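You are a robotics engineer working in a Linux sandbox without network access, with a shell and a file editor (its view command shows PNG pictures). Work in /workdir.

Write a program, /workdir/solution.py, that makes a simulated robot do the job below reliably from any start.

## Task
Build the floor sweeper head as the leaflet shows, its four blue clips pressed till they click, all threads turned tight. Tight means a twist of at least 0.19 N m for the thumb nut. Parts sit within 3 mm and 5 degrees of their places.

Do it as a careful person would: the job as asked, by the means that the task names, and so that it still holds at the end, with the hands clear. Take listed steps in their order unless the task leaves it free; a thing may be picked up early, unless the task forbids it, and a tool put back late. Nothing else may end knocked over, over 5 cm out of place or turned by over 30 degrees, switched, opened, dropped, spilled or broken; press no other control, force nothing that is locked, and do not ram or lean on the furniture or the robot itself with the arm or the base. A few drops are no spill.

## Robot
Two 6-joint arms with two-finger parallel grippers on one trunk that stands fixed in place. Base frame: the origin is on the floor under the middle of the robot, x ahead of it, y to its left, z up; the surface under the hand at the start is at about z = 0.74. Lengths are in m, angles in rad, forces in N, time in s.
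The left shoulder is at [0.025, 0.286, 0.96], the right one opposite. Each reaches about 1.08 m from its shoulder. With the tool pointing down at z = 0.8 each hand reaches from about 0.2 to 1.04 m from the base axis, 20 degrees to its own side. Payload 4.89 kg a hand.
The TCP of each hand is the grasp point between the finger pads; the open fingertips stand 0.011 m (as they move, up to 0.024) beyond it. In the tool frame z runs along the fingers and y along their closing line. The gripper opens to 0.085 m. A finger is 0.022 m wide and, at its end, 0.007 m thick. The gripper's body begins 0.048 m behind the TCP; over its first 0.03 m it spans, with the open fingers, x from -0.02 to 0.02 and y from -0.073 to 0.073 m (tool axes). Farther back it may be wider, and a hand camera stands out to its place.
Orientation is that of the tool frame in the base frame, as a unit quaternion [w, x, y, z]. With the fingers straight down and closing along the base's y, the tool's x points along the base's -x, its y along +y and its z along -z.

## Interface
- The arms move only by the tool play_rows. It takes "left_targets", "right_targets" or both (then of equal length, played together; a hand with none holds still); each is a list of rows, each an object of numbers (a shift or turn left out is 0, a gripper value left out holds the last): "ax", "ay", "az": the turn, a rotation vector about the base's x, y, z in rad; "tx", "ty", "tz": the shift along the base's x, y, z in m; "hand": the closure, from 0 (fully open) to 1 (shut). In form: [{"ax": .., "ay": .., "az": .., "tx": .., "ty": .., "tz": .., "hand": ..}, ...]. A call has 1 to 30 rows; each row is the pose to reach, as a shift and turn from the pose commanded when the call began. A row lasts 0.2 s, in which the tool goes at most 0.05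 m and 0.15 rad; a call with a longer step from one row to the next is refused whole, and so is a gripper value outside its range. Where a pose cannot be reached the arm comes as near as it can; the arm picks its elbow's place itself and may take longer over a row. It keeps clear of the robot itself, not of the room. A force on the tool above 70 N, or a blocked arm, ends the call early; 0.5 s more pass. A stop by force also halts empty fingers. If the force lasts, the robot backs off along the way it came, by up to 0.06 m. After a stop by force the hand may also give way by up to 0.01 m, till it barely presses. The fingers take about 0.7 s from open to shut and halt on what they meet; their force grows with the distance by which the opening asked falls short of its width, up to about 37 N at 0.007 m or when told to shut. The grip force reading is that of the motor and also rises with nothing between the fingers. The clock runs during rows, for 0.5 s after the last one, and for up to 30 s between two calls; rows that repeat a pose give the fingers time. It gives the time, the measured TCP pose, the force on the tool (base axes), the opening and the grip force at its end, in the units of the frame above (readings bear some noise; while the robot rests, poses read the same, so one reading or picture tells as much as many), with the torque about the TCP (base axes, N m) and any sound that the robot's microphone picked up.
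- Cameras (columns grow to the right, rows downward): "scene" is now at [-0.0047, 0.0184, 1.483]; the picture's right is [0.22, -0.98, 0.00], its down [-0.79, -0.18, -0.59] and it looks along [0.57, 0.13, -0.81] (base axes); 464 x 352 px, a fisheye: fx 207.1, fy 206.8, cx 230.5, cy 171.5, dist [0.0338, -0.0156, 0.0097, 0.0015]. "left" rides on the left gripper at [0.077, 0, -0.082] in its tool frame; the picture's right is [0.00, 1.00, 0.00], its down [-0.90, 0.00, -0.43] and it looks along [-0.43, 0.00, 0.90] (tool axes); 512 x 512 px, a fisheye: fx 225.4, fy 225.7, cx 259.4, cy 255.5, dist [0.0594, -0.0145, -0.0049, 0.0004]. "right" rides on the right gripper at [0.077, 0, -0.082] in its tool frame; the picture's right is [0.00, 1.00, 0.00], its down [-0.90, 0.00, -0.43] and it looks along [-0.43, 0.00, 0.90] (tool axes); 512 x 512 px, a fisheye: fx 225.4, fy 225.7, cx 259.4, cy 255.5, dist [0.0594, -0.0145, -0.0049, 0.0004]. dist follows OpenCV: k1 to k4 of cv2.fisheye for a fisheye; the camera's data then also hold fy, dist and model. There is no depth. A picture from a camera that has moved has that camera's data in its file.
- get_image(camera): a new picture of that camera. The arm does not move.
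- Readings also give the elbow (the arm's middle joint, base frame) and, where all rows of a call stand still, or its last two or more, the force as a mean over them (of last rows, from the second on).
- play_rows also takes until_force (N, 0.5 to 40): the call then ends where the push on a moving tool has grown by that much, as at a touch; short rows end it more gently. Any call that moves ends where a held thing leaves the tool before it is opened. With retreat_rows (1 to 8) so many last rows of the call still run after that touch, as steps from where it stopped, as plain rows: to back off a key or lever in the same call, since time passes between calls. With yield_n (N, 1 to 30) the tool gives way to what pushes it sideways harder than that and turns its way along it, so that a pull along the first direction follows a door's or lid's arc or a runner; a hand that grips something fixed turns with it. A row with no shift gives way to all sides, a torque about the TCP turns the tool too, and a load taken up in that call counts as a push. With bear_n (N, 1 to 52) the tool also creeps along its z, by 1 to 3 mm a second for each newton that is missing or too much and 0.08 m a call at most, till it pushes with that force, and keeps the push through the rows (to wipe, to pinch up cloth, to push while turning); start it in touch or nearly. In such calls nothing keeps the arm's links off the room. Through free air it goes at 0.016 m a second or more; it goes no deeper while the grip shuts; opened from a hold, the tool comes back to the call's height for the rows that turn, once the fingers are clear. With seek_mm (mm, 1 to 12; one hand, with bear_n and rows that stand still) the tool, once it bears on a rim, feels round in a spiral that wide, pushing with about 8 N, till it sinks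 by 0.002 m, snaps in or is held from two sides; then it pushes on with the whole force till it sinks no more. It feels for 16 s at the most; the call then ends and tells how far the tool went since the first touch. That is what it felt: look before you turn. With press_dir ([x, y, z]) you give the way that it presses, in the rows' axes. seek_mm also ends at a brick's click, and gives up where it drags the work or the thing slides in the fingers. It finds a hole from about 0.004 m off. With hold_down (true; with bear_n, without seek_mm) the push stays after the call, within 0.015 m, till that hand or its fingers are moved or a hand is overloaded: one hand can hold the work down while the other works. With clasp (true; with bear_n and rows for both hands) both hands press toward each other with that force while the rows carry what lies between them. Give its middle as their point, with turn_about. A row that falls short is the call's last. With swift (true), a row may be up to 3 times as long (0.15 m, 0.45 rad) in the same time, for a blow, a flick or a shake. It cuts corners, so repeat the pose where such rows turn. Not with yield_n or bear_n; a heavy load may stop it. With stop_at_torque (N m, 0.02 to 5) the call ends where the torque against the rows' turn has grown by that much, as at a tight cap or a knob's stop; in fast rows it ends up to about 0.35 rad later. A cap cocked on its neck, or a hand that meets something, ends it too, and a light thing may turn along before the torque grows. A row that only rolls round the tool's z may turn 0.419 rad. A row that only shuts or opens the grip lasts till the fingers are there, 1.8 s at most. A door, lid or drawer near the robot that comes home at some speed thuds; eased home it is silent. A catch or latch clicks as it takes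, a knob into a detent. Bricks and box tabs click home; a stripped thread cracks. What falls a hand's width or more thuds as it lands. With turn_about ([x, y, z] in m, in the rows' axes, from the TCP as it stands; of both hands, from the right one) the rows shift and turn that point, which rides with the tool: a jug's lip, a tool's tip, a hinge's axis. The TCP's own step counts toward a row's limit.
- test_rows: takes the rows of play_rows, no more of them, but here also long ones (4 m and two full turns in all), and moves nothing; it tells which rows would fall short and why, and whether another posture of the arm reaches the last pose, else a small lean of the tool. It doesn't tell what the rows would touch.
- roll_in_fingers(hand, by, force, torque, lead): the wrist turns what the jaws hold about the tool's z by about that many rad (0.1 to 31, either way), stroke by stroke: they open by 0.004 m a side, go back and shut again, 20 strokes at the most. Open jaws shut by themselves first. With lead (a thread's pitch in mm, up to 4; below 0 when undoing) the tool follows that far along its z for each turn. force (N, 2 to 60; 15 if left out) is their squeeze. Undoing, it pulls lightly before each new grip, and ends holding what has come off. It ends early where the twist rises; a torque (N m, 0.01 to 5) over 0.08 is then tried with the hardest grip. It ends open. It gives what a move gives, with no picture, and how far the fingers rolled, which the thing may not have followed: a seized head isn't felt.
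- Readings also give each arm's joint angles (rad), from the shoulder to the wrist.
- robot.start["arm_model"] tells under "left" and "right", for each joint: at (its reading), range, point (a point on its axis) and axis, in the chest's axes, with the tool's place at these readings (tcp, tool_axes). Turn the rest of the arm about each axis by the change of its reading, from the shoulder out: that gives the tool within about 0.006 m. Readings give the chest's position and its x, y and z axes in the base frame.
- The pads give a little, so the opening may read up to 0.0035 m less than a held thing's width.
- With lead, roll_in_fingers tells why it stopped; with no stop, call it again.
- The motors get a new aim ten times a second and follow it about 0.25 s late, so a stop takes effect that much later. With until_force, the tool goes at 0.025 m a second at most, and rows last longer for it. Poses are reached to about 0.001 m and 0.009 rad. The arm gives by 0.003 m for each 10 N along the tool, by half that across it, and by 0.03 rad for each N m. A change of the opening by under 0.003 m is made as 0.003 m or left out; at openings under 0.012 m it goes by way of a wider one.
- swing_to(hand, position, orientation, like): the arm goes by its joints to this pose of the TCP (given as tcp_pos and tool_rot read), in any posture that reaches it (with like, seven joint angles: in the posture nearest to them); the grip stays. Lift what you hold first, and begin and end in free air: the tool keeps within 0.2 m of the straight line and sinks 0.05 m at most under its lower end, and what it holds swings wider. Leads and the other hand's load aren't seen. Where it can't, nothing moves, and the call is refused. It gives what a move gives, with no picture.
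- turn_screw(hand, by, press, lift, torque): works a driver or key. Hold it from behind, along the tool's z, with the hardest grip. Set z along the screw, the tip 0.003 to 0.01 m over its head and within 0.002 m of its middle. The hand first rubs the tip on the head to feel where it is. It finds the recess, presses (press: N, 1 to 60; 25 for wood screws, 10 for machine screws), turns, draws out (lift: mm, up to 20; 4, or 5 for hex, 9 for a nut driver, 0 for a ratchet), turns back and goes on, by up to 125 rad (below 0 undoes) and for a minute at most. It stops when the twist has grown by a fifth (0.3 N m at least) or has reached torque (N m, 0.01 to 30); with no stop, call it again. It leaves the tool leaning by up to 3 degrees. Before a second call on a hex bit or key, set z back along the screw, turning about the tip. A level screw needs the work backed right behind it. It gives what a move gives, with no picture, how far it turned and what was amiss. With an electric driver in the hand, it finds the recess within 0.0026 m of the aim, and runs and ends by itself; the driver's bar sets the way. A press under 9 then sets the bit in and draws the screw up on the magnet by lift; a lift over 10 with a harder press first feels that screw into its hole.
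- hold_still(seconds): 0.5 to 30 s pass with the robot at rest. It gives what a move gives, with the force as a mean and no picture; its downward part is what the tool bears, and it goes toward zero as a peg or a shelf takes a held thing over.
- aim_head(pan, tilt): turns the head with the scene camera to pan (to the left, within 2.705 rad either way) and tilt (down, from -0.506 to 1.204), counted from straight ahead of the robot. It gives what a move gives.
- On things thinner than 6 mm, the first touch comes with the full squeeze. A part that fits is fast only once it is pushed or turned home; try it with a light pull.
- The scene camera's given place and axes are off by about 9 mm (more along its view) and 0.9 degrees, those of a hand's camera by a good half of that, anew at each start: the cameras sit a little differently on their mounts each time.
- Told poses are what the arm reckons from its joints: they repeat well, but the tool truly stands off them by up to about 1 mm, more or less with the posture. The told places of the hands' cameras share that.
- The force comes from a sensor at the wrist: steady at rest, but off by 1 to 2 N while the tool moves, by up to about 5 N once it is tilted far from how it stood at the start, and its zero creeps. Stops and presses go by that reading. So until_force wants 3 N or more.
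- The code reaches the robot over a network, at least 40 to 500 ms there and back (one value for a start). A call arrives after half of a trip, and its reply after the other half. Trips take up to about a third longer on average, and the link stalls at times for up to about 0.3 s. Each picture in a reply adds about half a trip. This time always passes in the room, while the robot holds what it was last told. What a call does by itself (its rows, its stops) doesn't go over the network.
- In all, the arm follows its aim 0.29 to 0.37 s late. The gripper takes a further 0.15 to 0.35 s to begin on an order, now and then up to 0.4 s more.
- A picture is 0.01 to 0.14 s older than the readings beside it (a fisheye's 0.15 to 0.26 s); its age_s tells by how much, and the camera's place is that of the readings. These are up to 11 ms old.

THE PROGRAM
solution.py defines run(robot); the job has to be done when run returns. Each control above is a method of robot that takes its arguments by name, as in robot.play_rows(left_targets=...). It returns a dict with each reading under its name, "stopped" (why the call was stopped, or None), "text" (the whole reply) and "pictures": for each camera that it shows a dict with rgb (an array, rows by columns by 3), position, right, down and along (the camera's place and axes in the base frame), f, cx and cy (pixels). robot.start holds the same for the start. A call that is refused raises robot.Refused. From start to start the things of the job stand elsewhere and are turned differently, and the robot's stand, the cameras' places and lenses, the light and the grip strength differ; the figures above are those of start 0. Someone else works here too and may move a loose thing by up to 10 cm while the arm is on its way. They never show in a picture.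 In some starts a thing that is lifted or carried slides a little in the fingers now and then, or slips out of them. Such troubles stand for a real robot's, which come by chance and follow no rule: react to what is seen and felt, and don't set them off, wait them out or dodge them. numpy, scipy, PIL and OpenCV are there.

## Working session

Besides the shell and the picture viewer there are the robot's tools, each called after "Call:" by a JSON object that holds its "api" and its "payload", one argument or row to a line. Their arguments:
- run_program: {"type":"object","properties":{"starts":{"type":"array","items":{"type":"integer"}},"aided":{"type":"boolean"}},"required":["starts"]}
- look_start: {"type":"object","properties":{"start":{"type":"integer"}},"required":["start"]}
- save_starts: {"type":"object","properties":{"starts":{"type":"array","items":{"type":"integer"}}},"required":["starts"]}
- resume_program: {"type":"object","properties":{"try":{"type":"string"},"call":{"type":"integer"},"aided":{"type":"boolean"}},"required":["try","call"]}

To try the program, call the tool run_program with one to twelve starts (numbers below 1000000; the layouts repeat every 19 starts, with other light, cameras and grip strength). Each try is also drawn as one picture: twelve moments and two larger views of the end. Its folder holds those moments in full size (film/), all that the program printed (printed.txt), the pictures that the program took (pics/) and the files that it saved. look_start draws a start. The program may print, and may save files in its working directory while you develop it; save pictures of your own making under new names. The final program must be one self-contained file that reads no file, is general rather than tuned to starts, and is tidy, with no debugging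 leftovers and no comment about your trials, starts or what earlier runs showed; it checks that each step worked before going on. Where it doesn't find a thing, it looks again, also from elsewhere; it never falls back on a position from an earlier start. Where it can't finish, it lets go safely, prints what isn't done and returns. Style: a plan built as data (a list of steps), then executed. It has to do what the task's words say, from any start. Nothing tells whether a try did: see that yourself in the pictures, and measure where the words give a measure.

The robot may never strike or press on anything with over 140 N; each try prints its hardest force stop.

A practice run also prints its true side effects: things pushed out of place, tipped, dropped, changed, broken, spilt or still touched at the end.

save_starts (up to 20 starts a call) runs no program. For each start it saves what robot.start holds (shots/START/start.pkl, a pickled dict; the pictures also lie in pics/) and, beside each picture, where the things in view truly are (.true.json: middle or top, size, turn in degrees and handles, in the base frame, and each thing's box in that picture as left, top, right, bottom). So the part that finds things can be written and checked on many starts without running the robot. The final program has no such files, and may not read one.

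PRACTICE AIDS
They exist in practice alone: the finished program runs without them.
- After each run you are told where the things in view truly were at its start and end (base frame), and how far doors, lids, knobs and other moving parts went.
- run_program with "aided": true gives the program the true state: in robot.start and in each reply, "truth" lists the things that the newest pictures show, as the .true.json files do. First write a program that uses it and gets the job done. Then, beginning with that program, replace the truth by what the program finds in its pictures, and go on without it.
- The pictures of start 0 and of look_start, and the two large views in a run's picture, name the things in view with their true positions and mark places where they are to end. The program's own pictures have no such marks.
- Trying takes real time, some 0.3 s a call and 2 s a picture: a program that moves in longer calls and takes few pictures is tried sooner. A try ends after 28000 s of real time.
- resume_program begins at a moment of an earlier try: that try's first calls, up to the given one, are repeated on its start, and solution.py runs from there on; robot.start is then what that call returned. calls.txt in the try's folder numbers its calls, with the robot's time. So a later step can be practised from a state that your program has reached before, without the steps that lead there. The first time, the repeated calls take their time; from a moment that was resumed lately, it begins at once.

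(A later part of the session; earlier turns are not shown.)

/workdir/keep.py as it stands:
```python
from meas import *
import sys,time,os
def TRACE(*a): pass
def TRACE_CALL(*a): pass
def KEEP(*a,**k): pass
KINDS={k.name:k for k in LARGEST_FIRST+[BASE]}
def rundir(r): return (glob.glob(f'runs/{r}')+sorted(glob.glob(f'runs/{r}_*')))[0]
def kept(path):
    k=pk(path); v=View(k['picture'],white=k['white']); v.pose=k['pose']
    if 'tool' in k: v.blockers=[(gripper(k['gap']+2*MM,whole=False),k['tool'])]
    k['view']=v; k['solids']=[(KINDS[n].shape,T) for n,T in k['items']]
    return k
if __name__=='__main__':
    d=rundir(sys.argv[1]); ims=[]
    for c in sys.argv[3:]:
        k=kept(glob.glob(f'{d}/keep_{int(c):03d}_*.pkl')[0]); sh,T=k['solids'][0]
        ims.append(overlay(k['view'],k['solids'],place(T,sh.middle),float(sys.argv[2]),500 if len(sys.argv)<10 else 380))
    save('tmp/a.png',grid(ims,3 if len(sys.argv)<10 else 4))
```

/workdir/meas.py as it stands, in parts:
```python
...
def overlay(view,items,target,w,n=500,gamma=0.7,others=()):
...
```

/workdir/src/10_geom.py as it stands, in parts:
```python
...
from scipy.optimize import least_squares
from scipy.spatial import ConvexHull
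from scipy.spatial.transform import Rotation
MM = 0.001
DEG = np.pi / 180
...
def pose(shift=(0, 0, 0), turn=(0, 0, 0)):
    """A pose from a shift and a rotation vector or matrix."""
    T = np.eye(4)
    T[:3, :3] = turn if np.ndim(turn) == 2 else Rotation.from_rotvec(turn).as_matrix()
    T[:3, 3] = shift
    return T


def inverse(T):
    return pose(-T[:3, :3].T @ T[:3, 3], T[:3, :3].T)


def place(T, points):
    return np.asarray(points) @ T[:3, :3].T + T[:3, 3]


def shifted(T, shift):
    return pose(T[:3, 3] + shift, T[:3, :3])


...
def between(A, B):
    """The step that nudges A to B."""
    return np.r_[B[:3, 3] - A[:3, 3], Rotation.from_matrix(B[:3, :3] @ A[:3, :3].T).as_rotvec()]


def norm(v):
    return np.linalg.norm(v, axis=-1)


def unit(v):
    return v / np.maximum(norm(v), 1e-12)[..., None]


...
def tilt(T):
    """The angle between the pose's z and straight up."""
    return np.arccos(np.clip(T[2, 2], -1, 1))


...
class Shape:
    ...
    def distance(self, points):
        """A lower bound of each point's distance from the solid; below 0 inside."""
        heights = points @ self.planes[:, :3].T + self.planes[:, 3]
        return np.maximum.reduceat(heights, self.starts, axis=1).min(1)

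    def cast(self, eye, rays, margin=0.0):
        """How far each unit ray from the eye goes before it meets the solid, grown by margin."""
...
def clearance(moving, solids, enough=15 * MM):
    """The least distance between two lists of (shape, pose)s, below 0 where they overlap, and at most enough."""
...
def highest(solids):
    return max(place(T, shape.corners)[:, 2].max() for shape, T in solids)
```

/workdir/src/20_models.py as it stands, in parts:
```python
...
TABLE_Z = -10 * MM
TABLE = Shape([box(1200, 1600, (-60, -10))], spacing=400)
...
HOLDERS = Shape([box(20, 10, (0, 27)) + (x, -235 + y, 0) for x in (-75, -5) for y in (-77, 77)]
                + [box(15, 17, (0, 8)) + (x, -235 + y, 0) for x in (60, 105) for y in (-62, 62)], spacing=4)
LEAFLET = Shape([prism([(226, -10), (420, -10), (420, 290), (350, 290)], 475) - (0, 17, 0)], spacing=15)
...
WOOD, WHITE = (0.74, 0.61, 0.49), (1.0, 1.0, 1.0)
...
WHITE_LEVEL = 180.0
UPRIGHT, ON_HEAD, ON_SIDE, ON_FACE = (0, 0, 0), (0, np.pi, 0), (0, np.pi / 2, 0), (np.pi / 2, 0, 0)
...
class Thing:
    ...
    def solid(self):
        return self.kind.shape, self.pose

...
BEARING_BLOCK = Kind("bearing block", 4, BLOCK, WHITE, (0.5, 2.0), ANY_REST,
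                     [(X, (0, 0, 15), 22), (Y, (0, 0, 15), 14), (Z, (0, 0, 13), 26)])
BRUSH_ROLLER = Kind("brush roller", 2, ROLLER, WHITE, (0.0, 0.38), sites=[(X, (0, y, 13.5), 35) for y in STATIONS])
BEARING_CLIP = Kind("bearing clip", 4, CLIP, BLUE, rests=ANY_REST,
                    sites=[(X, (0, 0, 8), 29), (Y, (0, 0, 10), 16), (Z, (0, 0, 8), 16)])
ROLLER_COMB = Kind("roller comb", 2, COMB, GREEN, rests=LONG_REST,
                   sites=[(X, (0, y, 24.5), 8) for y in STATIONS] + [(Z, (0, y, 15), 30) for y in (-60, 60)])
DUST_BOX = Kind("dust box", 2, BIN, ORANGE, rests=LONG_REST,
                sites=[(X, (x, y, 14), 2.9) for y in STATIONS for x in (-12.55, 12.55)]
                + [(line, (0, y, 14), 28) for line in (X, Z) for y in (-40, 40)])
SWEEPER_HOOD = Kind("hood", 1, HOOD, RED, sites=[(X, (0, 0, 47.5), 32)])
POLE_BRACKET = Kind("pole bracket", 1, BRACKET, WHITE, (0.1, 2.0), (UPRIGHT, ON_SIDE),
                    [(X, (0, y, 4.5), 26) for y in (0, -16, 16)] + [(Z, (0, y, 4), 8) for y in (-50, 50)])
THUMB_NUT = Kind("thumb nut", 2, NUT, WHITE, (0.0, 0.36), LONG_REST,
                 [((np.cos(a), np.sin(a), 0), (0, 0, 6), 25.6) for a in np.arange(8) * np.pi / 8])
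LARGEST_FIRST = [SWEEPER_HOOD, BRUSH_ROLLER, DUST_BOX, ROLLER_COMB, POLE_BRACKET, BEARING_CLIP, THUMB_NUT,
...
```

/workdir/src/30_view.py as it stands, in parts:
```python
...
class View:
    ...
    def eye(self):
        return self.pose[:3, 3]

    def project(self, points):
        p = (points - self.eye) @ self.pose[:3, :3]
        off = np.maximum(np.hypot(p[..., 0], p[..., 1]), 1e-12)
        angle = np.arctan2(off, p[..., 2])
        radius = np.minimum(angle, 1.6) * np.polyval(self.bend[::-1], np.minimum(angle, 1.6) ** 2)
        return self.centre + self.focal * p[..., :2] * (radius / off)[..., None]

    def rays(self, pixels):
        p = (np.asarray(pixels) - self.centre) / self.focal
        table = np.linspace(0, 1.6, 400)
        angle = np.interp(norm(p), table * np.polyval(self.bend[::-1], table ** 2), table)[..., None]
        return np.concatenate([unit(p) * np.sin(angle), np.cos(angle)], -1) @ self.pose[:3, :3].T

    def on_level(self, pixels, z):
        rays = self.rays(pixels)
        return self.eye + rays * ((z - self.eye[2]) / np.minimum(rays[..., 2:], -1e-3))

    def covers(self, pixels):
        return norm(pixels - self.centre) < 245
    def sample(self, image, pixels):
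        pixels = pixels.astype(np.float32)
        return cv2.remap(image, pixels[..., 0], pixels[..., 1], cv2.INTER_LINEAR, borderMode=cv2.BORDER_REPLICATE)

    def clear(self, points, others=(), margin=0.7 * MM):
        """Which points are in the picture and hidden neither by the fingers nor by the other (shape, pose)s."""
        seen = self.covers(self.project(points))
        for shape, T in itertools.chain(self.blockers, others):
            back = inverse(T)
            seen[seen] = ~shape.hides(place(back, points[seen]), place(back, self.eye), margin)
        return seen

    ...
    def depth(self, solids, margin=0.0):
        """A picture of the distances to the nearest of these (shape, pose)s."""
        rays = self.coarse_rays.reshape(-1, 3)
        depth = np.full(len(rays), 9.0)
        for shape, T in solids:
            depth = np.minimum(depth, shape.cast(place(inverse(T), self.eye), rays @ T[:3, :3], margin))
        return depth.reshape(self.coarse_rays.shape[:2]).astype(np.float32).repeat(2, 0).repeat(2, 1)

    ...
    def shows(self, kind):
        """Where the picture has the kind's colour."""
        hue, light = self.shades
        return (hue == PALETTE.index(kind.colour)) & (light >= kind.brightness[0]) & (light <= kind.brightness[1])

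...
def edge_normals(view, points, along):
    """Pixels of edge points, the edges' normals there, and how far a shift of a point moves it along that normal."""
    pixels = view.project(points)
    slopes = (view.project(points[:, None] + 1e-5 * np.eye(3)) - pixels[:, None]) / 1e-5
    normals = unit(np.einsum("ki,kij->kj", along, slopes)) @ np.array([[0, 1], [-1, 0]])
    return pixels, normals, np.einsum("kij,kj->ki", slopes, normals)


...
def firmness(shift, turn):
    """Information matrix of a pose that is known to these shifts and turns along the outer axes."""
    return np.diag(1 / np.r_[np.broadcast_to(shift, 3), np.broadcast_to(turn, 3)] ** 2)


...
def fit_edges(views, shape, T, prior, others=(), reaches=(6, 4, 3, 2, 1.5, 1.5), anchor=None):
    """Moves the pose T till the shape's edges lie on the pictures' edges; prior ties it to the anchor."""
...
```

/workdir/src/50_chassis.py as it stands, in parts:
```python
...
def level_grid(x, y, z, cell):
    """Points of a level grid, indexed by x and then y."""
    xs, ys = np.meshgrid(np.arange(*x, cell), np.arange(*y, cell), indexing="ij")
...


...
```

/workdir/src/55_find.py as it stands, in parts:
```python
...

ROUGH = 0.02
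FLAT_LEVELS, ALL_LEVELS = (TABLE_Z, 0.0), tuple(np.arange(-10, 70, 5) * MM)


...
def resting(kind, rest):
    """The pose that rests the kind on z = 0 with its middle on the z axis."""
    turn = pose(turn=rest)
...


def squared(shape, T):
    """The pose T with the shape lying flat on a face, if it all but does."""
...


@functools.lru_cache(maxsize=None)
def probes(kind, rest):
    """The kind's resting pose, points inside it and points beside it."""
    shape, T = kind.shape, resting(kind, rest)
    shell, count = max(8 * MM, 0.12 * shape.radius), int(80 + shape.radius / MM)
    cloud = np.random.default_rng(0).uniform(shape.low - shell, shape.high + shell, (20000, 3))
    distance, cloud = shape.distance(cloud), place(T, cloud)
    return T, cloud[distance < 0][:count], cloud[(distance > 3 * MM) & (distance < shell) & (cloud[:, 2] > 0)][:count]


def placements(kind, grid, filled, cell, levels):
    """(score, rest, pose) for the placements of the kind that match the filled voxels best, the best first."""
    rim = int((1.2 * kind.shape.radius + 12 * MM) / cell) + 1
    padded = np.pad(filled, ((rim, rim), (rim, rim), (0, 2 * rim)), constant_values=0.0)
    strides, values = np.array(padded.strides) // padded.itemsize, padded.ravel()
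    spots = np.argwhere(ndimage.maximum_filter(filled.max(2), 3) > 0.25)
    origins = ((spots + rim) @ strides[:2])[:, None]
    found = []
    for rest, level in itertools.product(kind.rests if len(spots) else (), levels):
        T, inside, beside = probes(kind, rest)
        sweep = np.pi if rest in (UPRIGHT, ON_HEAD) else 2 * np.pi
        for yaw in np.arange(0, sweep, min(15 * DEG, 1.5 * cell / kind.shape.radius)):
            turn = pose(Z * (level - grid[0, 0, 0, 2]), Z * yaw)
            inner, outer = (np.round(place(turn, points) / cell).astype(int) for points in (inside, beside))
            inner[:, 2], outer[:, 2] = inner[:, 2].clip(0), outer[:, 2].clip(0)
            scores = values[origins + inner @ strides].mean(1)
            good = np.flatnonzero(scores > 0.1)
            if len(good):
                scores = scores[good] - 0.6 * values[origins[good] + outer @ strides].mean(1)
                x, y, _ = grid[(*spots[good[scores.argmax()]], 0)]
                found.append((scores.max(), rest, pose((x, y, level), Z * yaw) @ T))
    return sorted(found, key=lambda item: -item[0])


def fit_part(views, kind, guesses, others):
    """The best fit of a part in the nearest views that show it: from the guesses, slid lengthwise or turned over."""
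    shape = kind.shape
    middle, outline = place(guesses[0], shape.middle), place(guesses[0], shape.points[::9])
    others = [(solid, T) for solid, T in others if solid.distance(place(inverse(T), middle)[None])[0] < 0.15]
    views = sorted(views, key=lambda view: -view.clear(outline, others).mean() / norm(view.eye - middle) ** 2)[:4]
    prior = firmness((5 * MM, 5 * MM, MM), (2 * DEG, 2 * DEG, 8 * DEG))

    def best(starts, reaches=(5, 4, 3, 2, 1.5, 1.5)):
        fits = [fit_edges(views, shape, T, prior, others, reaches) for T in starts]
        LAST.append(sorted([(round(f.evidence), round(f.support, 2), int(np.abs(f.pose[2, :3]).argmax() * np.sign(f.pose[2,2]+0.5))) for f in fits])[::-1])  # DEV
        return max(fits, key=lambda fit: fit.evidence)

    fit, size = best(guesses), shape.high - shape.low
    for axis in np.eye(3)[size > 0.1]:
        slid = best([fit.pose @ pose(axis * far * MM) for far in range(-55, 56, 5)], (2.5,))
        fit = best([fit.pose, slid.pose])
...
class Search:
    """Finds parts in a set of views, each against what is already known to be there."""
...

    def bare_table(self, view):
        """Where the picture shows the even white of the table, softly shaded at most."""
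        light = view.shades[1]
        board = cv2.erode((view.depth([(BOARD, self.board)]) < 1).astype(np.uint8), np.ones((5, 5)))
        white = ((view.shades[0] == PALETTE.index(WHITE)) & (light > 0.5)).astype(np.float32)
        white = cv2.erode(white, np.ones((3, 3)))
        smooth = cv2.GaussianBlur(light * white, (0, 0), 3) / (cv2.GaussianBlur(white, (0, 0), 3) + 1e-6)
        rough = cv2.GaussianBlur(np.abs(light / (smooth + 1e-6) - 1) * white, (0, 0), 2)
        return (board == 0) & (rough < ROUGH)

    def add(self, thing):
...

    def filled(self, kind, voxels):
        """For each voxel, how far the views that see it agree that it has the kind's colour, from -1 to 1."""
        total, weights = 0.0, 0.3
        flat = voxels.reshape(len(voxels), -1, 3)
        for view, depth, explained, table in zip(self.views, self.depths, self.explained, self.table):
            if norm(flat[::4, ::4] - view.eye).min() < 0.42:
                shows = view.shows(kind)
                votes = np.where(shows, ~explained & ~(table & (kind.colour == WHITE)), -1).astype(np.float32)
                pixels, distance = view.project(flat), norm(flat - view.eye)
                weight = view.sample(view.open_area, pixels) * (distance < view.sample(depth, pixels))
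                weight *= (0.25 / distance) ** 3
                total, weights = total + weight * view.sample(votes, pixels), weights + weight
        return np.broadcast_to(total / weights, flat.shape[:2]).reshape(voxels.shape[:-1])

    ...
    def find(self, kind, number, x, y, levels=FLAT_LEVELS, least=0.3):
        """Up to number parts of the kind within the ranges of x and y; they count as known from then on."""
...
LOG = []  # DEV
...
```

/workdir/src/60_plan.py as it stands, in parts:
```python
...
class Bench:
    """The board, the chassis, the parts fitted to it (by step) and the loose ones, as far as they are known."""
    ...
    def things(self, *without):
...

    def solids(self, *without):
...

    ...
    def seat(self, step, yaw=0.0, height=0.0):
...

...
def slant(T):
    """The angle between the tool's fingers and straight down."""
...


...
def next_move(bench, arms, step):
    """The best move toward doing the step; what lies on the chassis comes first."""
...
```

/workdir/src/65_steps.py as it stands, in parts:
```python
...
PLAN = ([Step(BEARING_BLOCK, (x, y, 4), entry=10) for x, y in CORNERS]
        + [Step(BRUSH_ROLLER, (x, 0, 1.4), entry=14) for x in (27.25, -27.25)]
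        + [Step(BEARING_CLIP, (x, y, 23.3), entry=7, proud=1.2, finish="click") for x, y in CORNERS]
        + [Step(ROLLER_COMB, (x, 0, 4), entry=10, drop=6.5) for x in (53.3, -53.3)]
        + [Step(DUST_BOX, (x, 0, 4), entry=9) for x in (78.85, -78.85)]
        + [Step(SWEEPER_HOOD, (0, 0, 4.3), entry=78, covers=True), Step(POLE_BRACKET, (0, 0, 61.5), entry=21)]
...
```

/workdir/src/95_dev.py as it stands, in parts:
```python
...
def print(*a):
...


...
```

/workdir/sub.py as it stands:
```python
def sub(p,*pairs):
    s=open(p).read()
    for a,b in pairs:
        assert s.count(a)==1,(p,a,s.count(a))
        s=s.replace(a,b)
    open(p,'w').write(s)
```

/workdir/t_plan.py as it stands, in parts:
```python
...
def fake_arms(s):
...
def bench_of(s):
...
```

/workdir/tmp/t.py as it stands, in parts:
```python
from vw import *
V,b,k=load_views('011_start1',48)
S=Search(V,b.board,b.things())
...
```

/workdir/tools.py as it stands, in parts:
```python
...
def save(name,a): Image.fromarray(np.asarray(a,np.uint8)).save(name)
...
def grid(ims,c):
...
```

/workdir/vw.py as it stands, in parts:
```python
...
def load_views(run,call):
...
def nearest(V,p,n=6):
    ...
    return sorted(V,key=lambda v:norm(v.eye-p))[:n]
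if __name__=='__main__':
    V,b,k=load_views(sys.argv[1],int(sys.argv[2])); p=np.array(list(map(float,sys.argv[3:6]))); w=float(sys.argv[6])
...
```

```bash
cd /workdir && python3 - <<'EOF'
from sub import sub
sub('src/55_find.py',('return (board == 0) & (rough < ROUGH)','return (board == 0) & (light > 0.5) & (rough < 0.02)'),('ROUGH = 0.02\n',''))
sub('src/20_models.py',
('''[((np.cos(a), np.sin(a), 0), (0, 0, 6), 25.6) for a in np.arange(8) * np.pi / 8])''',
 '''[((np.cos(a), np.sin(a), 0), (0, 0, z), 25.6) for z in (6, 10) for a in np.arange(8) * np.pi / 8])'''))
EOF
cat > t_rest.py <<'EOF'
from t_plan import *
rng=np.random.default_rng(1)
b0=bench_of(17); arms=fake_arms(17)
for i in map(int,sys.argv[1:]):
    step=PLAN[i]; K=step.kind
    rests=list(K.rests)
    for rest in rests:
      for xy in ((-0.03,-0.3,0),(0.25,-0.33,-0.01),(-0.2,0.1,-0.01)):
        b=Bench(b0.board); b.fitted={s:Thing(s.kind,b.seat(s)) for s in PLAN[:i]}
        th=Thing(K,b.board@pose(xy,Z*rng.uniform(0,6.28))@resting(K,rest)); b.loose=[th]; out=[]
        for k in range(5):
            t=time.time(); m=next_move(b,arms,step); t=time.time()-t
            if not m: out.append('NONE'); break
            s=f"{m.arm.name[0]} {m.cost:.1f} w{m.grasp.width*1000:.0f} g{m.grasp.cost:.1f} sl{slant(th.pose@m.grasp.tool)/DEG:.0f} {t:.0f}s"
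            if m.place is None: out.append(s+' HAND'*bool(m.second)); break
            out.append(s+f" ->{tilt(m.place)/DEG:.0f} sl{slant(m.place@m.grasp.tool)/DEG:.0f}"); th.pose=m.place
        else: out.append('LOOP')
        print(K.name,np.round(rest,1),xy,' | '.join(out),flush=True)
EOF
(./py t_rest.py 3 9 5 15 > tmp/f1.txt 2>&1 & ./py t_rest.py 17 11 13 > tmp/f2.txt 2>&1; wait); cat tmp/f1.txt tmp/f2.txt
```

```text
bearing block [0 0 0] (-0.03, -0.3, 0) r 1.3 w14 g0.1 sl0 0s
bearing block [0 0 0] (0.25, -0.33, -0.01) r 0.7 w14 g0.1 sl0 0s
bearing block [0 0 0] (-0.2, 0.1, -0.01) l 1.0 w22 g0.0 sl0 0s
bearing block [0.  1.6 0. ] (-0.03, -0.3, 0) r 11.9 w14 g0.1 sl0 1s ->90 sl0 | r 10.5 w14 g2.1 sl50 1s ->0 sl40 | r 0.8 w14 g0.1 sl0 0s
bearing block [0.  1.6 0. ] (0.25, -0.33, -0.01) r 11.9 w26 g0.2 sl0 0s ->90 sl0 | r 9.3 w14 g0.1 sl40 1s ->0 sl50 | r 0.8 w14 g0.1 sl0 0s
bearing block [0.  1.6 0. ] (-0.2, 0.1, -0.01) r 9.7 w14 g0.1 sl40 1s ->0 sl50 | r 0.8 w14 g0.1 sl0 0s
bearing block [1.6 0.  0. ] (-0.03, -0.3, 0) r 14.0 w22 g4.0 sl40 0s ->0 sl50 | r 0.7 w22 g0.0 sl0 0s
bearing block [1.6 0.  0. ] (0.25, -0.33, -0.01) r 12.1 w22 g0.0 sl0 0s ->90 sl0 | r 14.5 w22 g6.0 sl40 1s ->0 sl50 | r 0.9 w22 g0.0 sl0 0s
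bearing block [1.6 0.  0. ] (-0.2, 0.1, -0.01) r 15.2 w22 g6.0 sl40 0s ->0 sl50 | r 0.9 w22 g0.0 sl0 0s
bearing block [0.  3.1 0. ] (-0.03, -0.3, 0) r 16.6 w14 g2.1 sl40 0s ->90 sl50 | r 8.7 w14 g0.1 sl40 0s ->0 sl50 | r 0.8 w14 g0.1 sl0 0s
bearing block [0.  3.1 0. ] (0.25, -0.33, -0.01) r 16.5 w14 g2.1 sl50 0s ->90 sl40 | r 10.5 w14 g2.1 sl50 0s ->0 sl40 | r 0.8 w14 g0.1 sl0 0s
bearing block [0.  3.1 0. ] (-0.2, 0.1, -0.01) l 16.3 w14 g2.1 sl50 0s ->90 sl40 | l 10.6 w14 g2.1 sl50 0s ->0 sl40 | l 0.8 w14 g0.1 sl0 0s
bearing clip [0 0 0] (-0.03, -0.3, 0) r 8.6 w16 g6.1 sl0 1s
bearing clip [0 0 0] (0.25, -0.33, -0.01) r 1.0 w29 g0.0 sl0 0s
bearing clip [0 0 0] (-0.2, 0.1, -0.01) l 1.5 w29 g0.0 sl0 0s
bearing clip [0.  1.6 0. ] (-0.03, -0.3, 0) r 13.8 w16 g4.1 sl40 0s ->0 sl50 | r 1.5 w29 g0.0 sl0 0s
bearing clip [0.  1.6 0. ] (0.25, -0.33, -0.01) r 12.0 w16 g0.1 sl0 0s ->90 sl0 | r 11.2 w16 g2.1 sl50 1s ->0 sl40 | r 1.5 w29 g0.0 sl0 0s
bearing clip [0.  1.6 0. ] (-0.2, 0.1, -0.01) r 12.3 w16 g2.1 sl50 1s ->0 sl40 | r 1.5 w29 g0.0 sl0 0s
bearing clip [1.6 0.  0. ] (-0.03, -0.3, 0) r 15.2 w29 g6.0 sl50 1s ->0 sl40 | r 1.2 w29 g0.0 sl0 0s
bearing clip [1.6 0.  0. ] (0.25, -0.33, -0.01) r 11.6 w29 g0.0 sl0 0s ->90 sl0 | r 15.3 w29 g6.0 sl50 0s ->0 sl40 | r 1.2 w29 g0.0 sl0 0s
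bearing clip [1.6 0.  0. ] (-0.2, 0.1, -0.01) r 16.3 w29 g6.0 sl40 1s ->0 sl50 | r 1.2 w29 g0.0 sl0 0s
bearing clip [0.  3.1 0. ] (-0.03, -0.3, 0) r 20.2 w29 g6.0 sl40 0s ->90 sl50 | r 15.5 w29 g6.0 sl40 1s ->0 sl50 | r 1.2 w29 g0.0 sl0 0s
bearing clip [0.  3.1 0. ] (0.25, -0.33, -0.01) r 20.0 w16 g6.1 sl40 0s ->90 sl50 | r 13.3 w16 g4.1 sl40 1s ->0 sl50 | r 1.5 w29 g0.0 sl0 0s
bearing clip [0.  3.1 0. ] (-0.2, 0.1, -0.01) l 20.6 w29 g6.0 sl50 0s ->90 sl40 | l 15.4 w29 g6.0 sl50 1s ->0 sl40 | l 1.2 w29 g0.0 sl0 0s
brush roller [0 0 0] (-0.03, -0.3, 0) r 0.8 w35 g0.2 sl0 0s
brush roller [0 0 0] (0.25, -0.33, -0.01) r 0.2 w35 g0.0 sl0 0s
brush roller [0 0 0] (-0.2, 0.1, -0.01) l 0.9 w35 g0.0 sl0 0s
pole bracket [0 0 0] (-0.03, -0.3, 0) r 1.9 w26 g0.2 sl0 0s
pole bracket [0 0 0] (0.25, -0.33, -0.01) r 1.8 w26 g0.0 sl0 0s
pole bracket [0 0 0] (-0.2, 0.1, -0.01) r 2.4 w26 g0.0 sl0 0s
pole bracket [0.  1.6 0. ] (-0.03, -0.3, 0) r 8.2 w8 g0.3 sl0 1s HAND
pole bracket [0.  1.6 0. ] (0.25, -0.33, -0.01) r 7.8 w8 g0.3 sl0 1s HAND
pole bracket [0.  1.6 0. ] (-0.2, 0.1, -0.01) l 8.0 w8 g0.3 sl0 1s HAND
thumb nut [0 0 0] (-0.03, -0.3, 0) r 0.3 w26 g0.3 sl0 1s
thumb nut [0 0 0] (0.25, -0.33, -0.01) r 0.2 w26 g0.0 sl0 0s
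thumb nut [0 0 0] (-0.2, 0.1, -0.01) l 0.3 w26 g0.1 sl0 0s
thumb nut [0.  1.6 0. ] (-0.03, -0.3, 0) r 11.5 w26 g3.2 sl50 1s ->0 sl40 | r 0.4 w26 g0.0 sl0 0s
thumb nut [0.  1.6 0. ] (0.25, -0.33, -0.01) r 12.4 w26 g0.4 sl0 0s ->90 sl0 | r 13.2 w26 g5.2 sl40 1s ->0 sl50 | r 0.4 w26 g0.0 sl0 0s
thumb nut [0.  1.6 0. ] (-0.2, 0.1, -0.01) r 12.5 w26 g3.2 sl50 1s ->0 sl40 | r 0.4 w26 g0.0 sl0 0s
thumb nut [0.  3.1 0. ] (-0.03, -0.3, 0) r 19.5 w26 g4.4 sl50 2s ->90 sl40 | r 11.3 w26 g3.2 sl50 1s ->0 sl40 | r 0.4 w26 g0.0 sl0 0s
thumb nut [0.  3.1 0. ] (0.25, -0.33, -0.01) r 16.8 w26 g2.4 sl40 1s ->90 sl50 | r 13.2 w26 g5.2 sl40 1s ->0 sl50 | r 0.4 w26 g0.0 sl0 0s
thumb nut [0.  3.1 0. ] (-0.2, 0.1, -0.01) l 17.2 w26 g2.4 sl40 3s ->90 sl50 | l 13.3 w26 g5.2 sl40 1s ->0 sl50 | l 0.4 w26 g0.3 sl0 0s
roller comb [0 0 0] (-0.03, -0.3, 0) r 3.0 w8 g2.2 sl0 0s
roller comb [0 0 0] (0.25, -0.33, -0.01) r 2.3 w8 g2.0 sl0 0s
roller comb [0 0 0] (-0.2, 0.1, -0.01) l 3.1 w8 g2.0 sl0 0s
roller comb [0.  1.6 0. ] (-0.03, -0.3, 0) r 11.2 w30 g0.5 sl0 1s HAND
roller comb [0.  1.6 0. ] (0.25, -0.33, -0.01) r 18.3 w30 g4.6 sl20 1s HAND
roller comb [0.  1.6 0. ] (-0.2, 0.1, -0.01) l 11.6 w30 g0.5 sl0 1s HAND
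roller comb [0.  3.1 0. ] (-0.03, -0.3, 0) r 11.6 w8 g0.1 sl0 2s HAND
roller comb [0.  3.1 0. ] (0.25, -0.33, -0.01) r 11.4 w8 g0.3 sl0 1s HAND
roller comb [0.  3.1 0. ] (-0.2, 0.1, -0.01) l 11.8 w8 g0.3 sl0 1s HAND
dust box [0 0 0] (-0.03, -0.3, 0) r 1.1 w3 g0.1 sl0 0s
dust box [0 0 0] (0.25, -0.33, -0.01) r 0.9 w3 g0.1 sl0 0s
dust box [0 0 0] (-0.2, 0.1, -0.01) l 1.3 w3 g0.1 sl0 0s
dust box [0.  1.6 0. ] (-0.03, -0.3, 0) r 8.9 w28 g1.3 sl0 2s HAND
dust box [0.  1.6 0. ] (0.25, -0.33, -0.01) r 9.3 w28 g1.3 sl0 1s HAND
dust box [0.  1.6 0. ] (-0.2, 0.1, -0.01) l 9.6 w28 g1.3 sl0 1s HAND
dust box [0.  3.1 0. ] (-0.03, -0.3, 0) r 9.9 w28 g1.1 sl0 2s HAND
dust box [0.  3.1 0. ] (0.25, -0.33, -0.01) r 9.5 w28 g1.1 sl0 1s HAND
dust box [0.  3.1 0. ] (-0.2, 0.1, -0.01) l 10.1 w28 g1.0 sl0 1s HAND
```

```bash
cd /workdir && cat > synth.py <<'EOF'
from vw import *
import copy
def render(view,thing,others,rng):
    sh,T=thing.solid
    px=view.project(place(T,sh.corners)); lo=np.clip(np.floor(px.min(0))-6,0,511).astype(int); hi=np.clip(np.ceil(px.max(0))+6,0,511).astype(int)
    S=2; g=np.stack(np.meshgrid((np.arange(lo[0]*S,hi[0]*S)+0.5)/S-0.5,(np.arange(lo[1]*S,hi[1]*S)+0.5)/S-0.5),-1)
    v=copy.copy(view); 
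    for k in ('shades',): v.__dict__.pop(k,None)
    if g.size==0: return v
    rays=view.rays(g).reshape(-1,3); eye=place(inverse(T),view.eye); d=sh.cast(eye,rays@T[:3,:3])
    front=np.full(len(rays),9.0)
    for s,P in list(others)+view.blockers: front=np.minimum(front,s.cast(place(inverse(P),view.eye),rays@P[:3,:3]))
    hit=d<front; p=eye+(rays@T[:3,:3])[hit]*d[hit,None]
    n=unit(np.stack([sh.distance(p+e*2e-5-(rays@T[:3,:3])[hit]*1e-4)-sh.distance(p-e*2e-5-(rays@T[:3,:3])[hit]*1e-4) for e in np.eye(3)],1)).dot(T[:3,:3].T) if hit.any() else np.zeros((0,3))
    K=thing.kind; base={BEARING_BLOCK:1.05,BRUSH_ROLLER:0.3,POLE_BRACKET:0.62,THUMB_NUT:0.2}.get(K,1.0)
    col=np.zeros((len(rays),3),np.float32); col[hit]=np.array(K.colour)*WHITE_LEVEL*base*(0.62+0.38*n[:,2:].clip(-0.4,1)+0.06*n[:,:1])
    col=col.reshape(*g.shape[:2],3); a=hit.reshape(g.shape[:2]).astype(np.float32)
    col=cv2.GaussianBlur(cv2.resize(col,None,fx=1/S,fy=1/S,interpolation=cv2.INTER_AREA),(0,0),0.8); a=cv2.GaussianBlur(cv2.resize(a,None,fx=1/S,fy=1/S,interpolation=cv2.INTER_AREA),(0,0),0.8)[...,None]
    v.rgb=view.rgb.copy(); sl=(slice(lo[1],hi[1]),slice(lo[0],hi[0]))
    v.rgb[sl]=v.rgb[sl]*(1-a)+col+a*rng.normal(0,2.5,col.shape)
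    return v
def drop(K,b,rng,spread=0.09):
    while True:
        R=Rotation.random(random_state=rng).as_matrix()
        if K.shape.radius>0.05 and abs(R[2,1])>0.5: continue
        if K is SWEEPER_HOOD and R[2,2]<0.88: continue
        break
    xy=b.board[:2,3]+rng.uniform(-spread,spread,2); T=pose(np.r_[xy,0.95]-R@K.shape.middle,R); solids=b.solids()
    for _ in range(300):
        c=clearance([(K.shape,T)],solids)
        if c<0.3*MM: break
        T=shifted(T,-Z*c)
    return Thing(K,T)
SCENES={'blocks':('011_start1',135),'boxes':('011_start1',424),'hood':('012_start27',470)}
def scene(name):
    V,b,k=load_views(*SCENES[name])
    if name=='boxes': b.fitted[PLAN[11]]=Thing(ROLLER_COMB,b.seat(PLAN[11]))
    if name=='blocks': b.fitted[PLAN[1]]=Thing(BEARING_BLOCK,b.seat(PLAN[1]))
    return V,b
def error(a,t):
    sh=t.kind.shape
    return max(sh.distance(place(inverse(t.pose)@a.pose,sh.corners)).max(),sh.distance(place(inverse(a.pose)@t.pose,sh.corners)).max())/MM
CASES={'block':(BEARING_BLOCK,'blocks'),'roller':(BRUSH_ROLLER,'blocks'),'clip':(BEARING_CLIP,'boxes'),'comb':(ROLLER_COMB,'boxes'),'box':(DUST_BOX,'boxes'),'hood':(SWEEPER_HOOD,'boxes'),'nut':(THUMB_NUT,'hood'),'bracket':(POLE_BRACKET,'hood')}
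def case(name,seed):
    K,sc=CASES[name]; V,b=scene(sc); rng=np.random.default_rng(seed)
    b.loose=[t for t in b.loose if t.kind is not K or K is not SWEEPER_HOOD]
    t=drop(K,b,rng,0.06); views=[render(v,t,b.solids()[4:],rng) for v in (V[:2] if seed%2 else V[8:10])]
    return t,b,views
if __name__=='__main__':
    for name in sys.argv[2:]:
        out=[]; ims=[]
        for seed in range(int(sys.argv[1])):
            t,b,views=case(name,seed); t0=time.time(); LOG.clear()
            S=Search(views,b.board,b.things()); span=np.array([-1,1])*(0.06+t.kind.shape.radius); c=b.board[:2,3]
            f=S.find(t.kind,1,c[0]+span,c[1]+span,ALL_LEVELS,0.2)
            out.append((f"{error(f[0],t):.1f}" if f else f"none{[(l[1],l[4]) for l in LOG[-2:]]}")+f"/{time.time()-t0:.0f}s")
            if not f or error(f[0],t)>2.5: ims+=[overlay(v,[(t.kind.shape,LOG[-1][3])] if LOG else [],t.middle,2.6*t.kind.shape.radius+0.02,380) for v in views]
        print(name,' '.join(out),flush=True)
        if ims: save(f'tmp/s_{name}.png',grid(ims[:12],4))
EOF
(./py synth.py 8 block clip nut roller > tmp/f1.txt 2>&1 & ./py synth.py 8 comb box bracket hood > tmp/f2.txt 2>&1; wait); cat tmp/f1.txt tmp/f2.txt
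```

```text
block none[(0.96, 0.26)]/4s 6.2/2s none[(1.1, 0.39)]/2s none[(1.23, 0.26)]/3s none[(1.15, 0.28)]/3s 11.3/2s 9.9/2s 10.1/3s
clip none[(1.02, 0.27)]/3s none[(1.25, 0.28)]/3s 6.5/3s 5.8/4s 9.2/4s 11.0/4s none[(1.29, 0.28)]/5s 15.0/3s
nut 9.7/2s none[]/1s none[(0.96, 0.35)]/2s 6.0/2s none[(0.99, 0.27)]/2s 8.2/2s none[(1.16, 0.25)]/3s 6.9/2s
roller none[(0.71, 0.26)]/5s none[(0.59, 0.22)]/8s none[(0.61, 0.12)]/9s none[(0.57, 0.18)]/5s none[(0.51, 0.1)]/6s 0.3/3s none[(0.54, 0.21)]/4s 0.2/5s
comb 25.7/6s 26.9/8s none[(0.81, 0.2)]/11s 35.8/7s none[(0.56, 0.22)]/11s 14.7/7s none[(0.54, 0.24)]/6s 19.9/7s
box 17.8/9s 1.6/8s none[(0.58, 0.24)]/12s none[(0.61, 0.22)]/7s none[(0.5, 0.18)]/10s 15.1/8s none[(0.58, 0.19)]/7s none[(0.75, 0.47)]/6s
bracket none[(0.55, 0.3), (0.54, 0.16)]/13s none[(0.66, 0.14)]/15s none[(0.68, 0.18)]/13s none[(0.76, 0.18), (0.48, 0.32)]/14s none[(0.58, 0.26)]/10s none[(0.67, 0.09), (0.48, 0.32)]/14s none[(0.78, 0.16)]/10s none[(0.46, 0.19), (0.48, 0.31)]/15s
./py: line 2:  4435 Killed                     PYTHONPATH=/workdir:$PYTHONPATH python3 "$@"
```

```bash
cd /workdir && python3 - <<'EOF'
s=open('src/55_find.py').read()
head=s[:s.index('def placements(')]
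new='''def placements(kind, grid, filled, cell, levels):
    """(score, rest, pose) for the flat placements of the kind that match the filled voxels best, the best first."""
    rim = int((1.2 * kind.shape.radius + 12 * MM) / cell) + 1
    padded = np.pad(filled, ((rim, rim), (rim, rim), (0, 2 * rim)), constant_values=0.0)
    strides, values = np.array(padded.strides) // padded.itemsize, padded.ravel()
    spots = np.argwhere(ndimage.maximum_filter(filled.max(2), 3) > 0.25)
    origins = ((spots + rim) @ strides[:2])[:, None]
    found = []
    for rest, level in itertools.product(kind.rests if len(spots) else (), levels):
        T = resting(kind, rest)
        sweep = np.pi if rest in (UPRIGHT, ON_HEAD) else 2 * np.pi
        for yaw in np.arange(0, sweep, min(15 * DEG, 1.5 * cell / kind.shape.radius)):
            inside, beside = (place(pose(turn=Z * yaw) @ T, points) for points in probes(kind))
            inner, outer = (np.round((points + Z * (level - grid[0, 0, 0, 2])) / cell).astype(int)
                            for points in (inside, beside[beside[:, 2] > 0]))
            inner[:, 2], outer[:, 2] = inner[:, 2].clip(0), outer[:, 2].clip(0)
            scores = values[origins + inner @ strides].mean(1)
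            good = np.flatnonzero(scores > 0.1)
            if len(good):
                scores = scores[good] - 0.6 * values[origins[good] + outer @ strides].mean(1)
                x, y, _ = grid[(*spots[good[scores.argmax()]], 0)]
                found.append((scores.max(), rest, pose((x, y, level), Z * yaw) @ T))
    return sorted(found, key=lambda item: -item[0])


class Outline:
    """The patch that a part makes in a view: `own` marks its pixels, `possible` all those that it may cover."""

    def __init__(self, view, own, possible, depth):
        self.view, self.depth = view, depth
        rim = np.argwhere(own & ~ndimage.binary_erosion(own))[:, ::-1]
        self.rim = rim[::len(rim) // 120 + 1]
        self.nearest = ndimage.distance_transform_edt(~possible, return_distances=False, return_indices=True)[::-1]

    def pulls(self, points):
        """What draws a part's edge points into the patch and out to its rim: points, slopes and lengths in pixels."""
        pixels, slopes = self.view.project_with_slopes(points)
        cells = np.clip(np.round(pixels), 0, len(self.depth) - 1).astype(int)
        columns, rows = cells.T
        seen = np.flatnonzero(norm(points - self.view.eye) < self.depth[rows, columns] + 3 * MM)
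        closest = cKDTree(pixels).query(self.rim)[1]
        gaps = np.vstack([(self.nearest[:, rows, columns].T - cells)[seen], self.rim - pixels[closest]])
        index = np.r_[seen, closest]
        return points[index], np.einsum("kij,kj->ki", slopes[index], unit(gaps)), norm(gaps)


def fit_outlines(outlines, shape, T):
    """Moves the pose T, from far off, till the shape covers the outlines; gives the misfit and the pose."""
    samples, damping = shape.points[::len(shape.points) // 200 + 1], firmness(3 * MM, 3 * MM / shape.radius)
    for scale in (16, 12, 12, 8, 8, 6, 6, 4, 4, 3, 3, 2, 2):
        pulls = [outline.pulls(place(T, samples)) for outline in outlines]
        points, slopes, gaps = (np.concatenate(each) for each in zip(*pulls))
        middle = place(T, shape.middle)
        rows, weights = np.hstack([slopes, np.cross(points - middle, slopes)]), 1 / (1 + (gaps / scale) ** 2)
        step = 1.5 * np.linalg.solve((rows.T * weights) @ rows + damping, (rows.T * weights) @ gaps)
        T = pose(middle + step[:3], step[3:]) @ pose(-middle) @ T
    return np.log1p((gaps / 2) ** 2).sum(), T


def fit_part(views, kind, guesses, others, prior):
    """The best fit of a part's edges: from the guesses, slid lengthwise or turned over."""
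    shape = kind.shape
    middle = place(guesses[0], shape.middle)
    others = [(solid, T) for solid, T in others if solid.distance(place(inverse(T), middle)[None])[0] < 0.15]

    def best(starts, reaches=(5, 4, 3, 2, 1.5, 1.5)):
        fits = [fit_edges(views, shape, T, prior, others, reaches) for T in starts]
        LAST.append(sorted([(round(f.evidence), round(f.support, 2), int(np.abs(f.pose[2, :3]).argmax() * np.sign(f.pose[2,2]+0.5))) for f in fits])[::-1])  # DEV
        return max(fits, key=lambda fit: fit.evidence)

    fit, size = best(guesses), shape.high - shape.low
    for axis in np.eye(3)[size > 0.1]:
        slid = best([fit.pose @ pose(axis * far * MM) for far in range(-55, 56, 5)], (2.5,))
        fit = best([fit.pose, slid.pose])
    turns = [pose(shape.middle, turn * np.pi / 2) @ pose(-shape.middle) for turn in (0 * X, X, 2 * X, -X, Y, -Y)]
    twins = [fit.pose @ turn for turn in turns if np.allclose(np.abs(turn[:3, :3]) @ size, size, atol=4.5 * MM)]
    return best(twins) if len(kind.rests) > 1 else fit


class Search:
    """Finds parts in a set of views, each against what is already known to be there."""

    def __init__(self, views, board, known):
        self.views, self.board = views, board
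        self.solids = [(LEAFLET, board), (HOLDERS, board)]
        self.depths = [view.depth(self.solids) for view in views]
        self.explained = [np.zeros(view.rgb.shape[:2], bool) for view in views]
        self.table = [self.bare_table(view) for view in views]
        for thing in known:
            self.add(thing)

'''
new+=s[s.index('    def bare_table('):s.index('    def filled(')]
new+='''    def votes(self, kind, i):
        """For each pixel of a view: 1 where it may show a new part of the kind, -1 where it cannot, else 0."""
        new = ~self.explained[i] & ~(self.table[i] & (kind.colour == WHITE))
        return np.where(self.views[i].shows(kind), new, -1).astype(np.float32)

    def filled(self, kind, voxels):
        """For each voxel, how far the views that see it agree that it has the kind's colour, from -1 to 1."""
        total, weights = 0.0, 0.3
        flat = voxels.reshape(len(voxels), -1, 3)
        for i, view in enumerate(self.views):
            if norm(flat[::4, ::4] - view.eye).min() < 0.42:
                pixels, distance = view.project(flat), norm(flat - view.eye)
                weight = view.sample(view.open_area, pixels) * (distance < view.sample(self.depths[i], pixels))
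                weight *= (0.25 / distance) ** 3
                total, weights = total + weight * view.sample(self.votes(kind, i), pixels), weights + weight
        return np.broadcast_to(total / weights, flat.shape[:2]).reshape(voxels.shape[:-1])

    def match(self, kind, poses):
        """For each pose, how well the kind's colour fills the part there and stays out of its surroundings."""
        inside, beside = (self.filled(kind, np.array([place(T, points) for T in poses])) for points in probes(kind))
        return inside.mean(1) - 0.6 * beside.mean(1)

    def voxels(self, x, y, z, cell):
        heights = self.board[2, 3] + np.arange(*z, cell)
        return np.stack([level_grid(x, y, height, cell) for height in heights], 2)

    def best_views(self, shape, T):
        """The indices of the nearest views that show the shape at T."""
        middle, outline = place(T, shape.middle), place(T, shape.points[::9])
        merits = [view.clear(outline, self.solids).mean() / norm(view.eye - middle) ** 2 for view in self.views]
        return [i for i in np.argsort(merits)[::-1][:4] if merits[i] > 0.15 * max(merits)]

    def patches(self, kind, x, y, top):
        """Ranges of x and y round the patches of the kind's colour, up to this height over the board."""
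        cell = 5 * MM
        grid = level_grid(x, y, self.board[2, 3], cell)
        layers = (self.filled(kind, grid + Z * height) for height in np.arange(TABLE_Z + 7 * MM, top, 2 * cell))
        hits = functools.reduce(np.maximum, layers) > 0.25
        labels, _ = ndimage.label(ndimage.binary_dilation(hits, iterations=2))
        rim = np.array([-0.3, 0.3]) * kind.shape.radius
        return [(grid[piece][[0, -1], 0, 0] + rim, grid[piece][0, [0, -1], 1] + rim)
                for piece in ndimage.find_objects(labels) if hits[piece].sum() * cell >= kind.shape.radius]

    def lying_flat(self, kind, x, y):
        """The best fit of a part that lies flat on the table or the board within the ranges, or None."""
        cell = 6 * MM if kind is SWEEPER_HOOD else 2.5 * MM
        top = max(highest([(kind.shape, resting(kind, rest))]) for rest in kind.rests)
        grid = self.voxels(x, y, (TABLE_Z + MM, top + 9 * MM), cell)
        guesses = placements(kind, grid, self.filled(kind, grid), cell, self.board[2, 3] + np.array([TABLE_Z, 0]))
        if not guesses or guesses[0][0] < 0.45:
            return None
        tried, spot = [], place(guesses[0][2], kind.shape.middle)
        for score, rest, T in guesses:
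            rivals = [between(P, T) for other, P in tried if other == rest]
            fresh = all(norm(step[:3]) > 6 * MM or norm(step[3:]) > 20 * DEG for step in rivals)
            near = norm(place(T, kind.shape.middle) - spot) < 0.6 * kind.shape.radius + 5 * MM
            if fresh and near and len(rivals) < 4 and score > 0.7 * guesses[0][0]:
                tried.append((rest, T))
        views = [self.views[i] for i in self.best_views(kind.shape, tried[0][1])]
        prior = firmness((5 * MM, 5 * MM, MM), (2 * DEG, 2 * DEG, 8 * DEG))
        return fit_part(views, kind, [T for _, T in tried], self.solids, prior)

    def lying_anyhow(self, kind, x, y):
        """The best fit of a part in any pose within the ranges, or None."""
        shape, cell = kind.shape, 7 * MM if kind is SWEEPER_HOOD else 4 * MM
        grid = self.voxels(x, y, (TABLE_Z + 2 * MM, PILE), cell)
        labels, count = ndimage.label(self.filled(kind, grid) > 0.45)
        if not count:
            return None
        cloud = grid[labels == 1 + np.bincount(labels.ravel())[1:].argmax()]
        starts = [pose(cloud.mean(0), turn) @ pose(-shape.middle) for turn in ANY_TURNS]
        starts = [starts[i] for i in np.argsort(-self.match(kind, starts))[:24]]
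        chosen, outlines = self.best_views(shape, starts[0]), []
        for i in chosen:
            view, votes = self.views[i], self.votes(kind, i)
            pieces, _ = ndimage.label(ndimage.binary_opening((votes > 0) & (view.open_area > 0), np.ones((3, 3))))
            columns, rows = np.clip(view.project(cloud), 0, len(pieces) - 1).astype(int).T
            own = np.isin(pieces, pieces[rows, columns]) & (pieces > 0)
            outlines.append(Outline(view, own, (votes >= 0) | (view.open_area == 0), self.depths[i]))
        if not outlines:
            return None
        guesses = []
        for _, T in sorted((fit_outlines(outlines, shape, T) for T in starts), key=lambda rough: rough[0]):
            if all(shape.distance(place(inverse(P) @ T, shape.corners)).max() > 2 * MM for P in guesses):
                guesses.append(T)
        return fit_part([self.views[i] for i in chosen], kind, guesses[:8], self.solids, firmness(4 * MM, 8 * DEG))

    def best_in(self, kind, x, y, anyhow):
        """The likeliest part within the ranges, with its merit, or None if there is no likely one."""
        fits = [self.lying_flat(kind, x, y)]
        if anyhow and not (fits[0] and fits[0].support > 0.55):
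            fits.append(self.lying_anyhow(kind, x, y))
        options = []
        for fit in filter(None, fits):
            thing, match = Thing(kind, squared(kind.shape, fit.pose)), self.match(kind, [fit.pose])[0]
            LOG.append((kind.name, round(float(match), 2), LAST[-1][:3], thing.pose, round(fit.support, 2)))  # DEV
            free = clearance([thing.solid], self.solids[2:] + [(TABLE, self.board)]) > -3 * MM
            if free and fit.support > 0.3 and match * fit.support > (0.18 if anyhow else 0.28):
                options.append((fit.evidence * match, thing, match * fit.support))
        return max(options, key=lambda option: option[0])[1:] if options else None

    def find(self, kind, number, x, y, anyhow=False):
        """Up to number parts of the kind within the ranges of x and y; they count as known from then on."""
        patches = self.patches(kind, x, y, PILE if anyhow else 19 * MM)
        bests = [self.best_in(kind, *patch, anyhow) for patch in patches]
        found = []
        while len(found) < number and any(bests):
            found.append(max(filter(None, bests), key=lambda best: best[1])[0])
            self.add(found[-1])
            for i, best in enumerate(bests):
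                if len(found) < number and best and norm(best[0].middle - found[-1].middle) < 2 * kind.shape.radius:
                    bests[i] = self.best_in(kind, *patches[i], anyhow)
        return found
LOG = []  # DEV
LAST = []  # DEV
'''
open('src/55_find.py','w').write(head+new)
from sub import sub
sub('src/55_find.py',
('''FLAT_LEVELS, ALL_LEVELS = (TABLE_Z, 0.0), tuple(np.arange(-10, 70, 5) * MM)
''','''PILE = 125 * MM  # how high over the board a dropped part may lie
ANY_TURNS = Rotation.from_quat(np.random.default_rng(0).normal(size=(800, 4))).as_matrix()
'''),
('''def probes(kind, rest):
    """The kind's resting pose, points inside it and points beside it."""
    shape, T = kind.shape, resting(kind, rest)
''','''def probes(kind):
    """Points inside the kind's shape, and points beside it."""
    shape = kind.shape
'''),
('''    distance, cloud = shape.distance(cloud), place(T, cloud)
    return T, cloud[distance < 0][:count], cloud[(distance > 3 * MM) & (distance < shell) & (cloud[:, 2] > 0)][:count]
''','''    distance = shape.distance(cloud)
    return cloud[distance < 0][:count], cloud[(distance > 3 * MM) & (distance < shell)][:3 * count // 2]
'''))
sub('src/10_geom.py',('import ConvexHull','import ConvexHull, cKDTree'))
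sub('src/30_view.py',
('''    def rays(self, pixels):''','''    def project_with_slopes(self, points):
        """The points' pixels, and how these move with a shift along x, y and z."""
        pixels = self.project(points)
        return pixels, (self.project(points[:, None] + 1e-5 * np.eye(3)) - pixels[:, None]) / 1e-5

    def rays(self, pixels):'''),
('''    pixels = view.project(points)
    slopes = (view.project(points[:, None] + 1e-5 * np.eye(3)) - pixels[:, None]) / 1e-5
''','''    pixels, slopes = view.project_with_slopes(points)
'''),
('''    def on_level(self, pixels, z):
        rays = self.rays(pixels)
        return self.eye + rays * ((z - self.eye[2]) / np.minimum(rays[..., 2:], -1e-3))

''',''))
sub('synth.py',('ALL_LEVELS,0.2)','True)'),('S=2; g=','S=1 if thing.kind is SWEEPER_HOOD else 2; g='))
EOF
grep -n on_level src/*; (./py synth.py 8 block clip nut roller > tmp/f1.txt 2>&1 & ./py synth.py 8 comb box bracket hood > tmp/f2.txt 2>&1; wait); cat tmp/f1.txt tmp/f2.txt
```

```text
block 0.1/3s 0.1/6s 0.1/4s 0.4/6s 0.1/5s 0.1/5s 0.3/7s 0.1/6s
clip 0.1/4s 0.0/5s 0.1/4s 0.1/4s 0.1/4s 0.1/3s 0.4/3s 0.1/2s
nut 0.1/3s none[(0.22, 0.29)]/3s 0.2/3s 4.3/2s 0.1/3s 0.1/2s 0.1/2s 0.1/2s
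roller none[(0.47, 0.23), (0.33, 0.19)]/3s none[(0.21, 0.16), (0.4, 0.19)]/3s 0.3/4s 0.1/2s none[(0.16, 0.29)]/3s 0.8/3s none[(0.25, 0.23)]/4s 0.2/5s
comb 0.2/3s 0.0/3s 0.0/5s 0.0/4s 0.0/5s none[(0.62, 0.21)]/4s 0.1/4s 0.0/3s
box 0.0/3s 0.1/4s 0.1/4s 0.1/5s 35.0/3s none[(0.42, 0.28)]/4s 0.1/4s 0.3/3s
bracket none[(0.18, 0.36), (0.06, 0.15)]/4s 0.0/6s 0.0/5s none[(-0.0, 0.44), (0.11, 0.3)]/5s none[(0.18, 0.36), (0.2, 0.26)]/3s none[(-0.0, 0.44), (0.11, 0.3)]/4s 0.2/3s 0.1/4s
hood none[(0.39, 0.05), (0.5, 0.2)]/4s none[(0.41, 0.19)]/3s 62.2/4s none[(0.45, 0.2), (0.07, 0.12)]/4s none[(0.38, 0.4), (0.32, 0.24)]/4s none[(0.16, 0.1), (0.57, 0.26)]/4s none[(0.34, 0.14), (0.5, 0.22)]/4s none[(0.25, 0.04), (0.61, 0.47)]/4s
```

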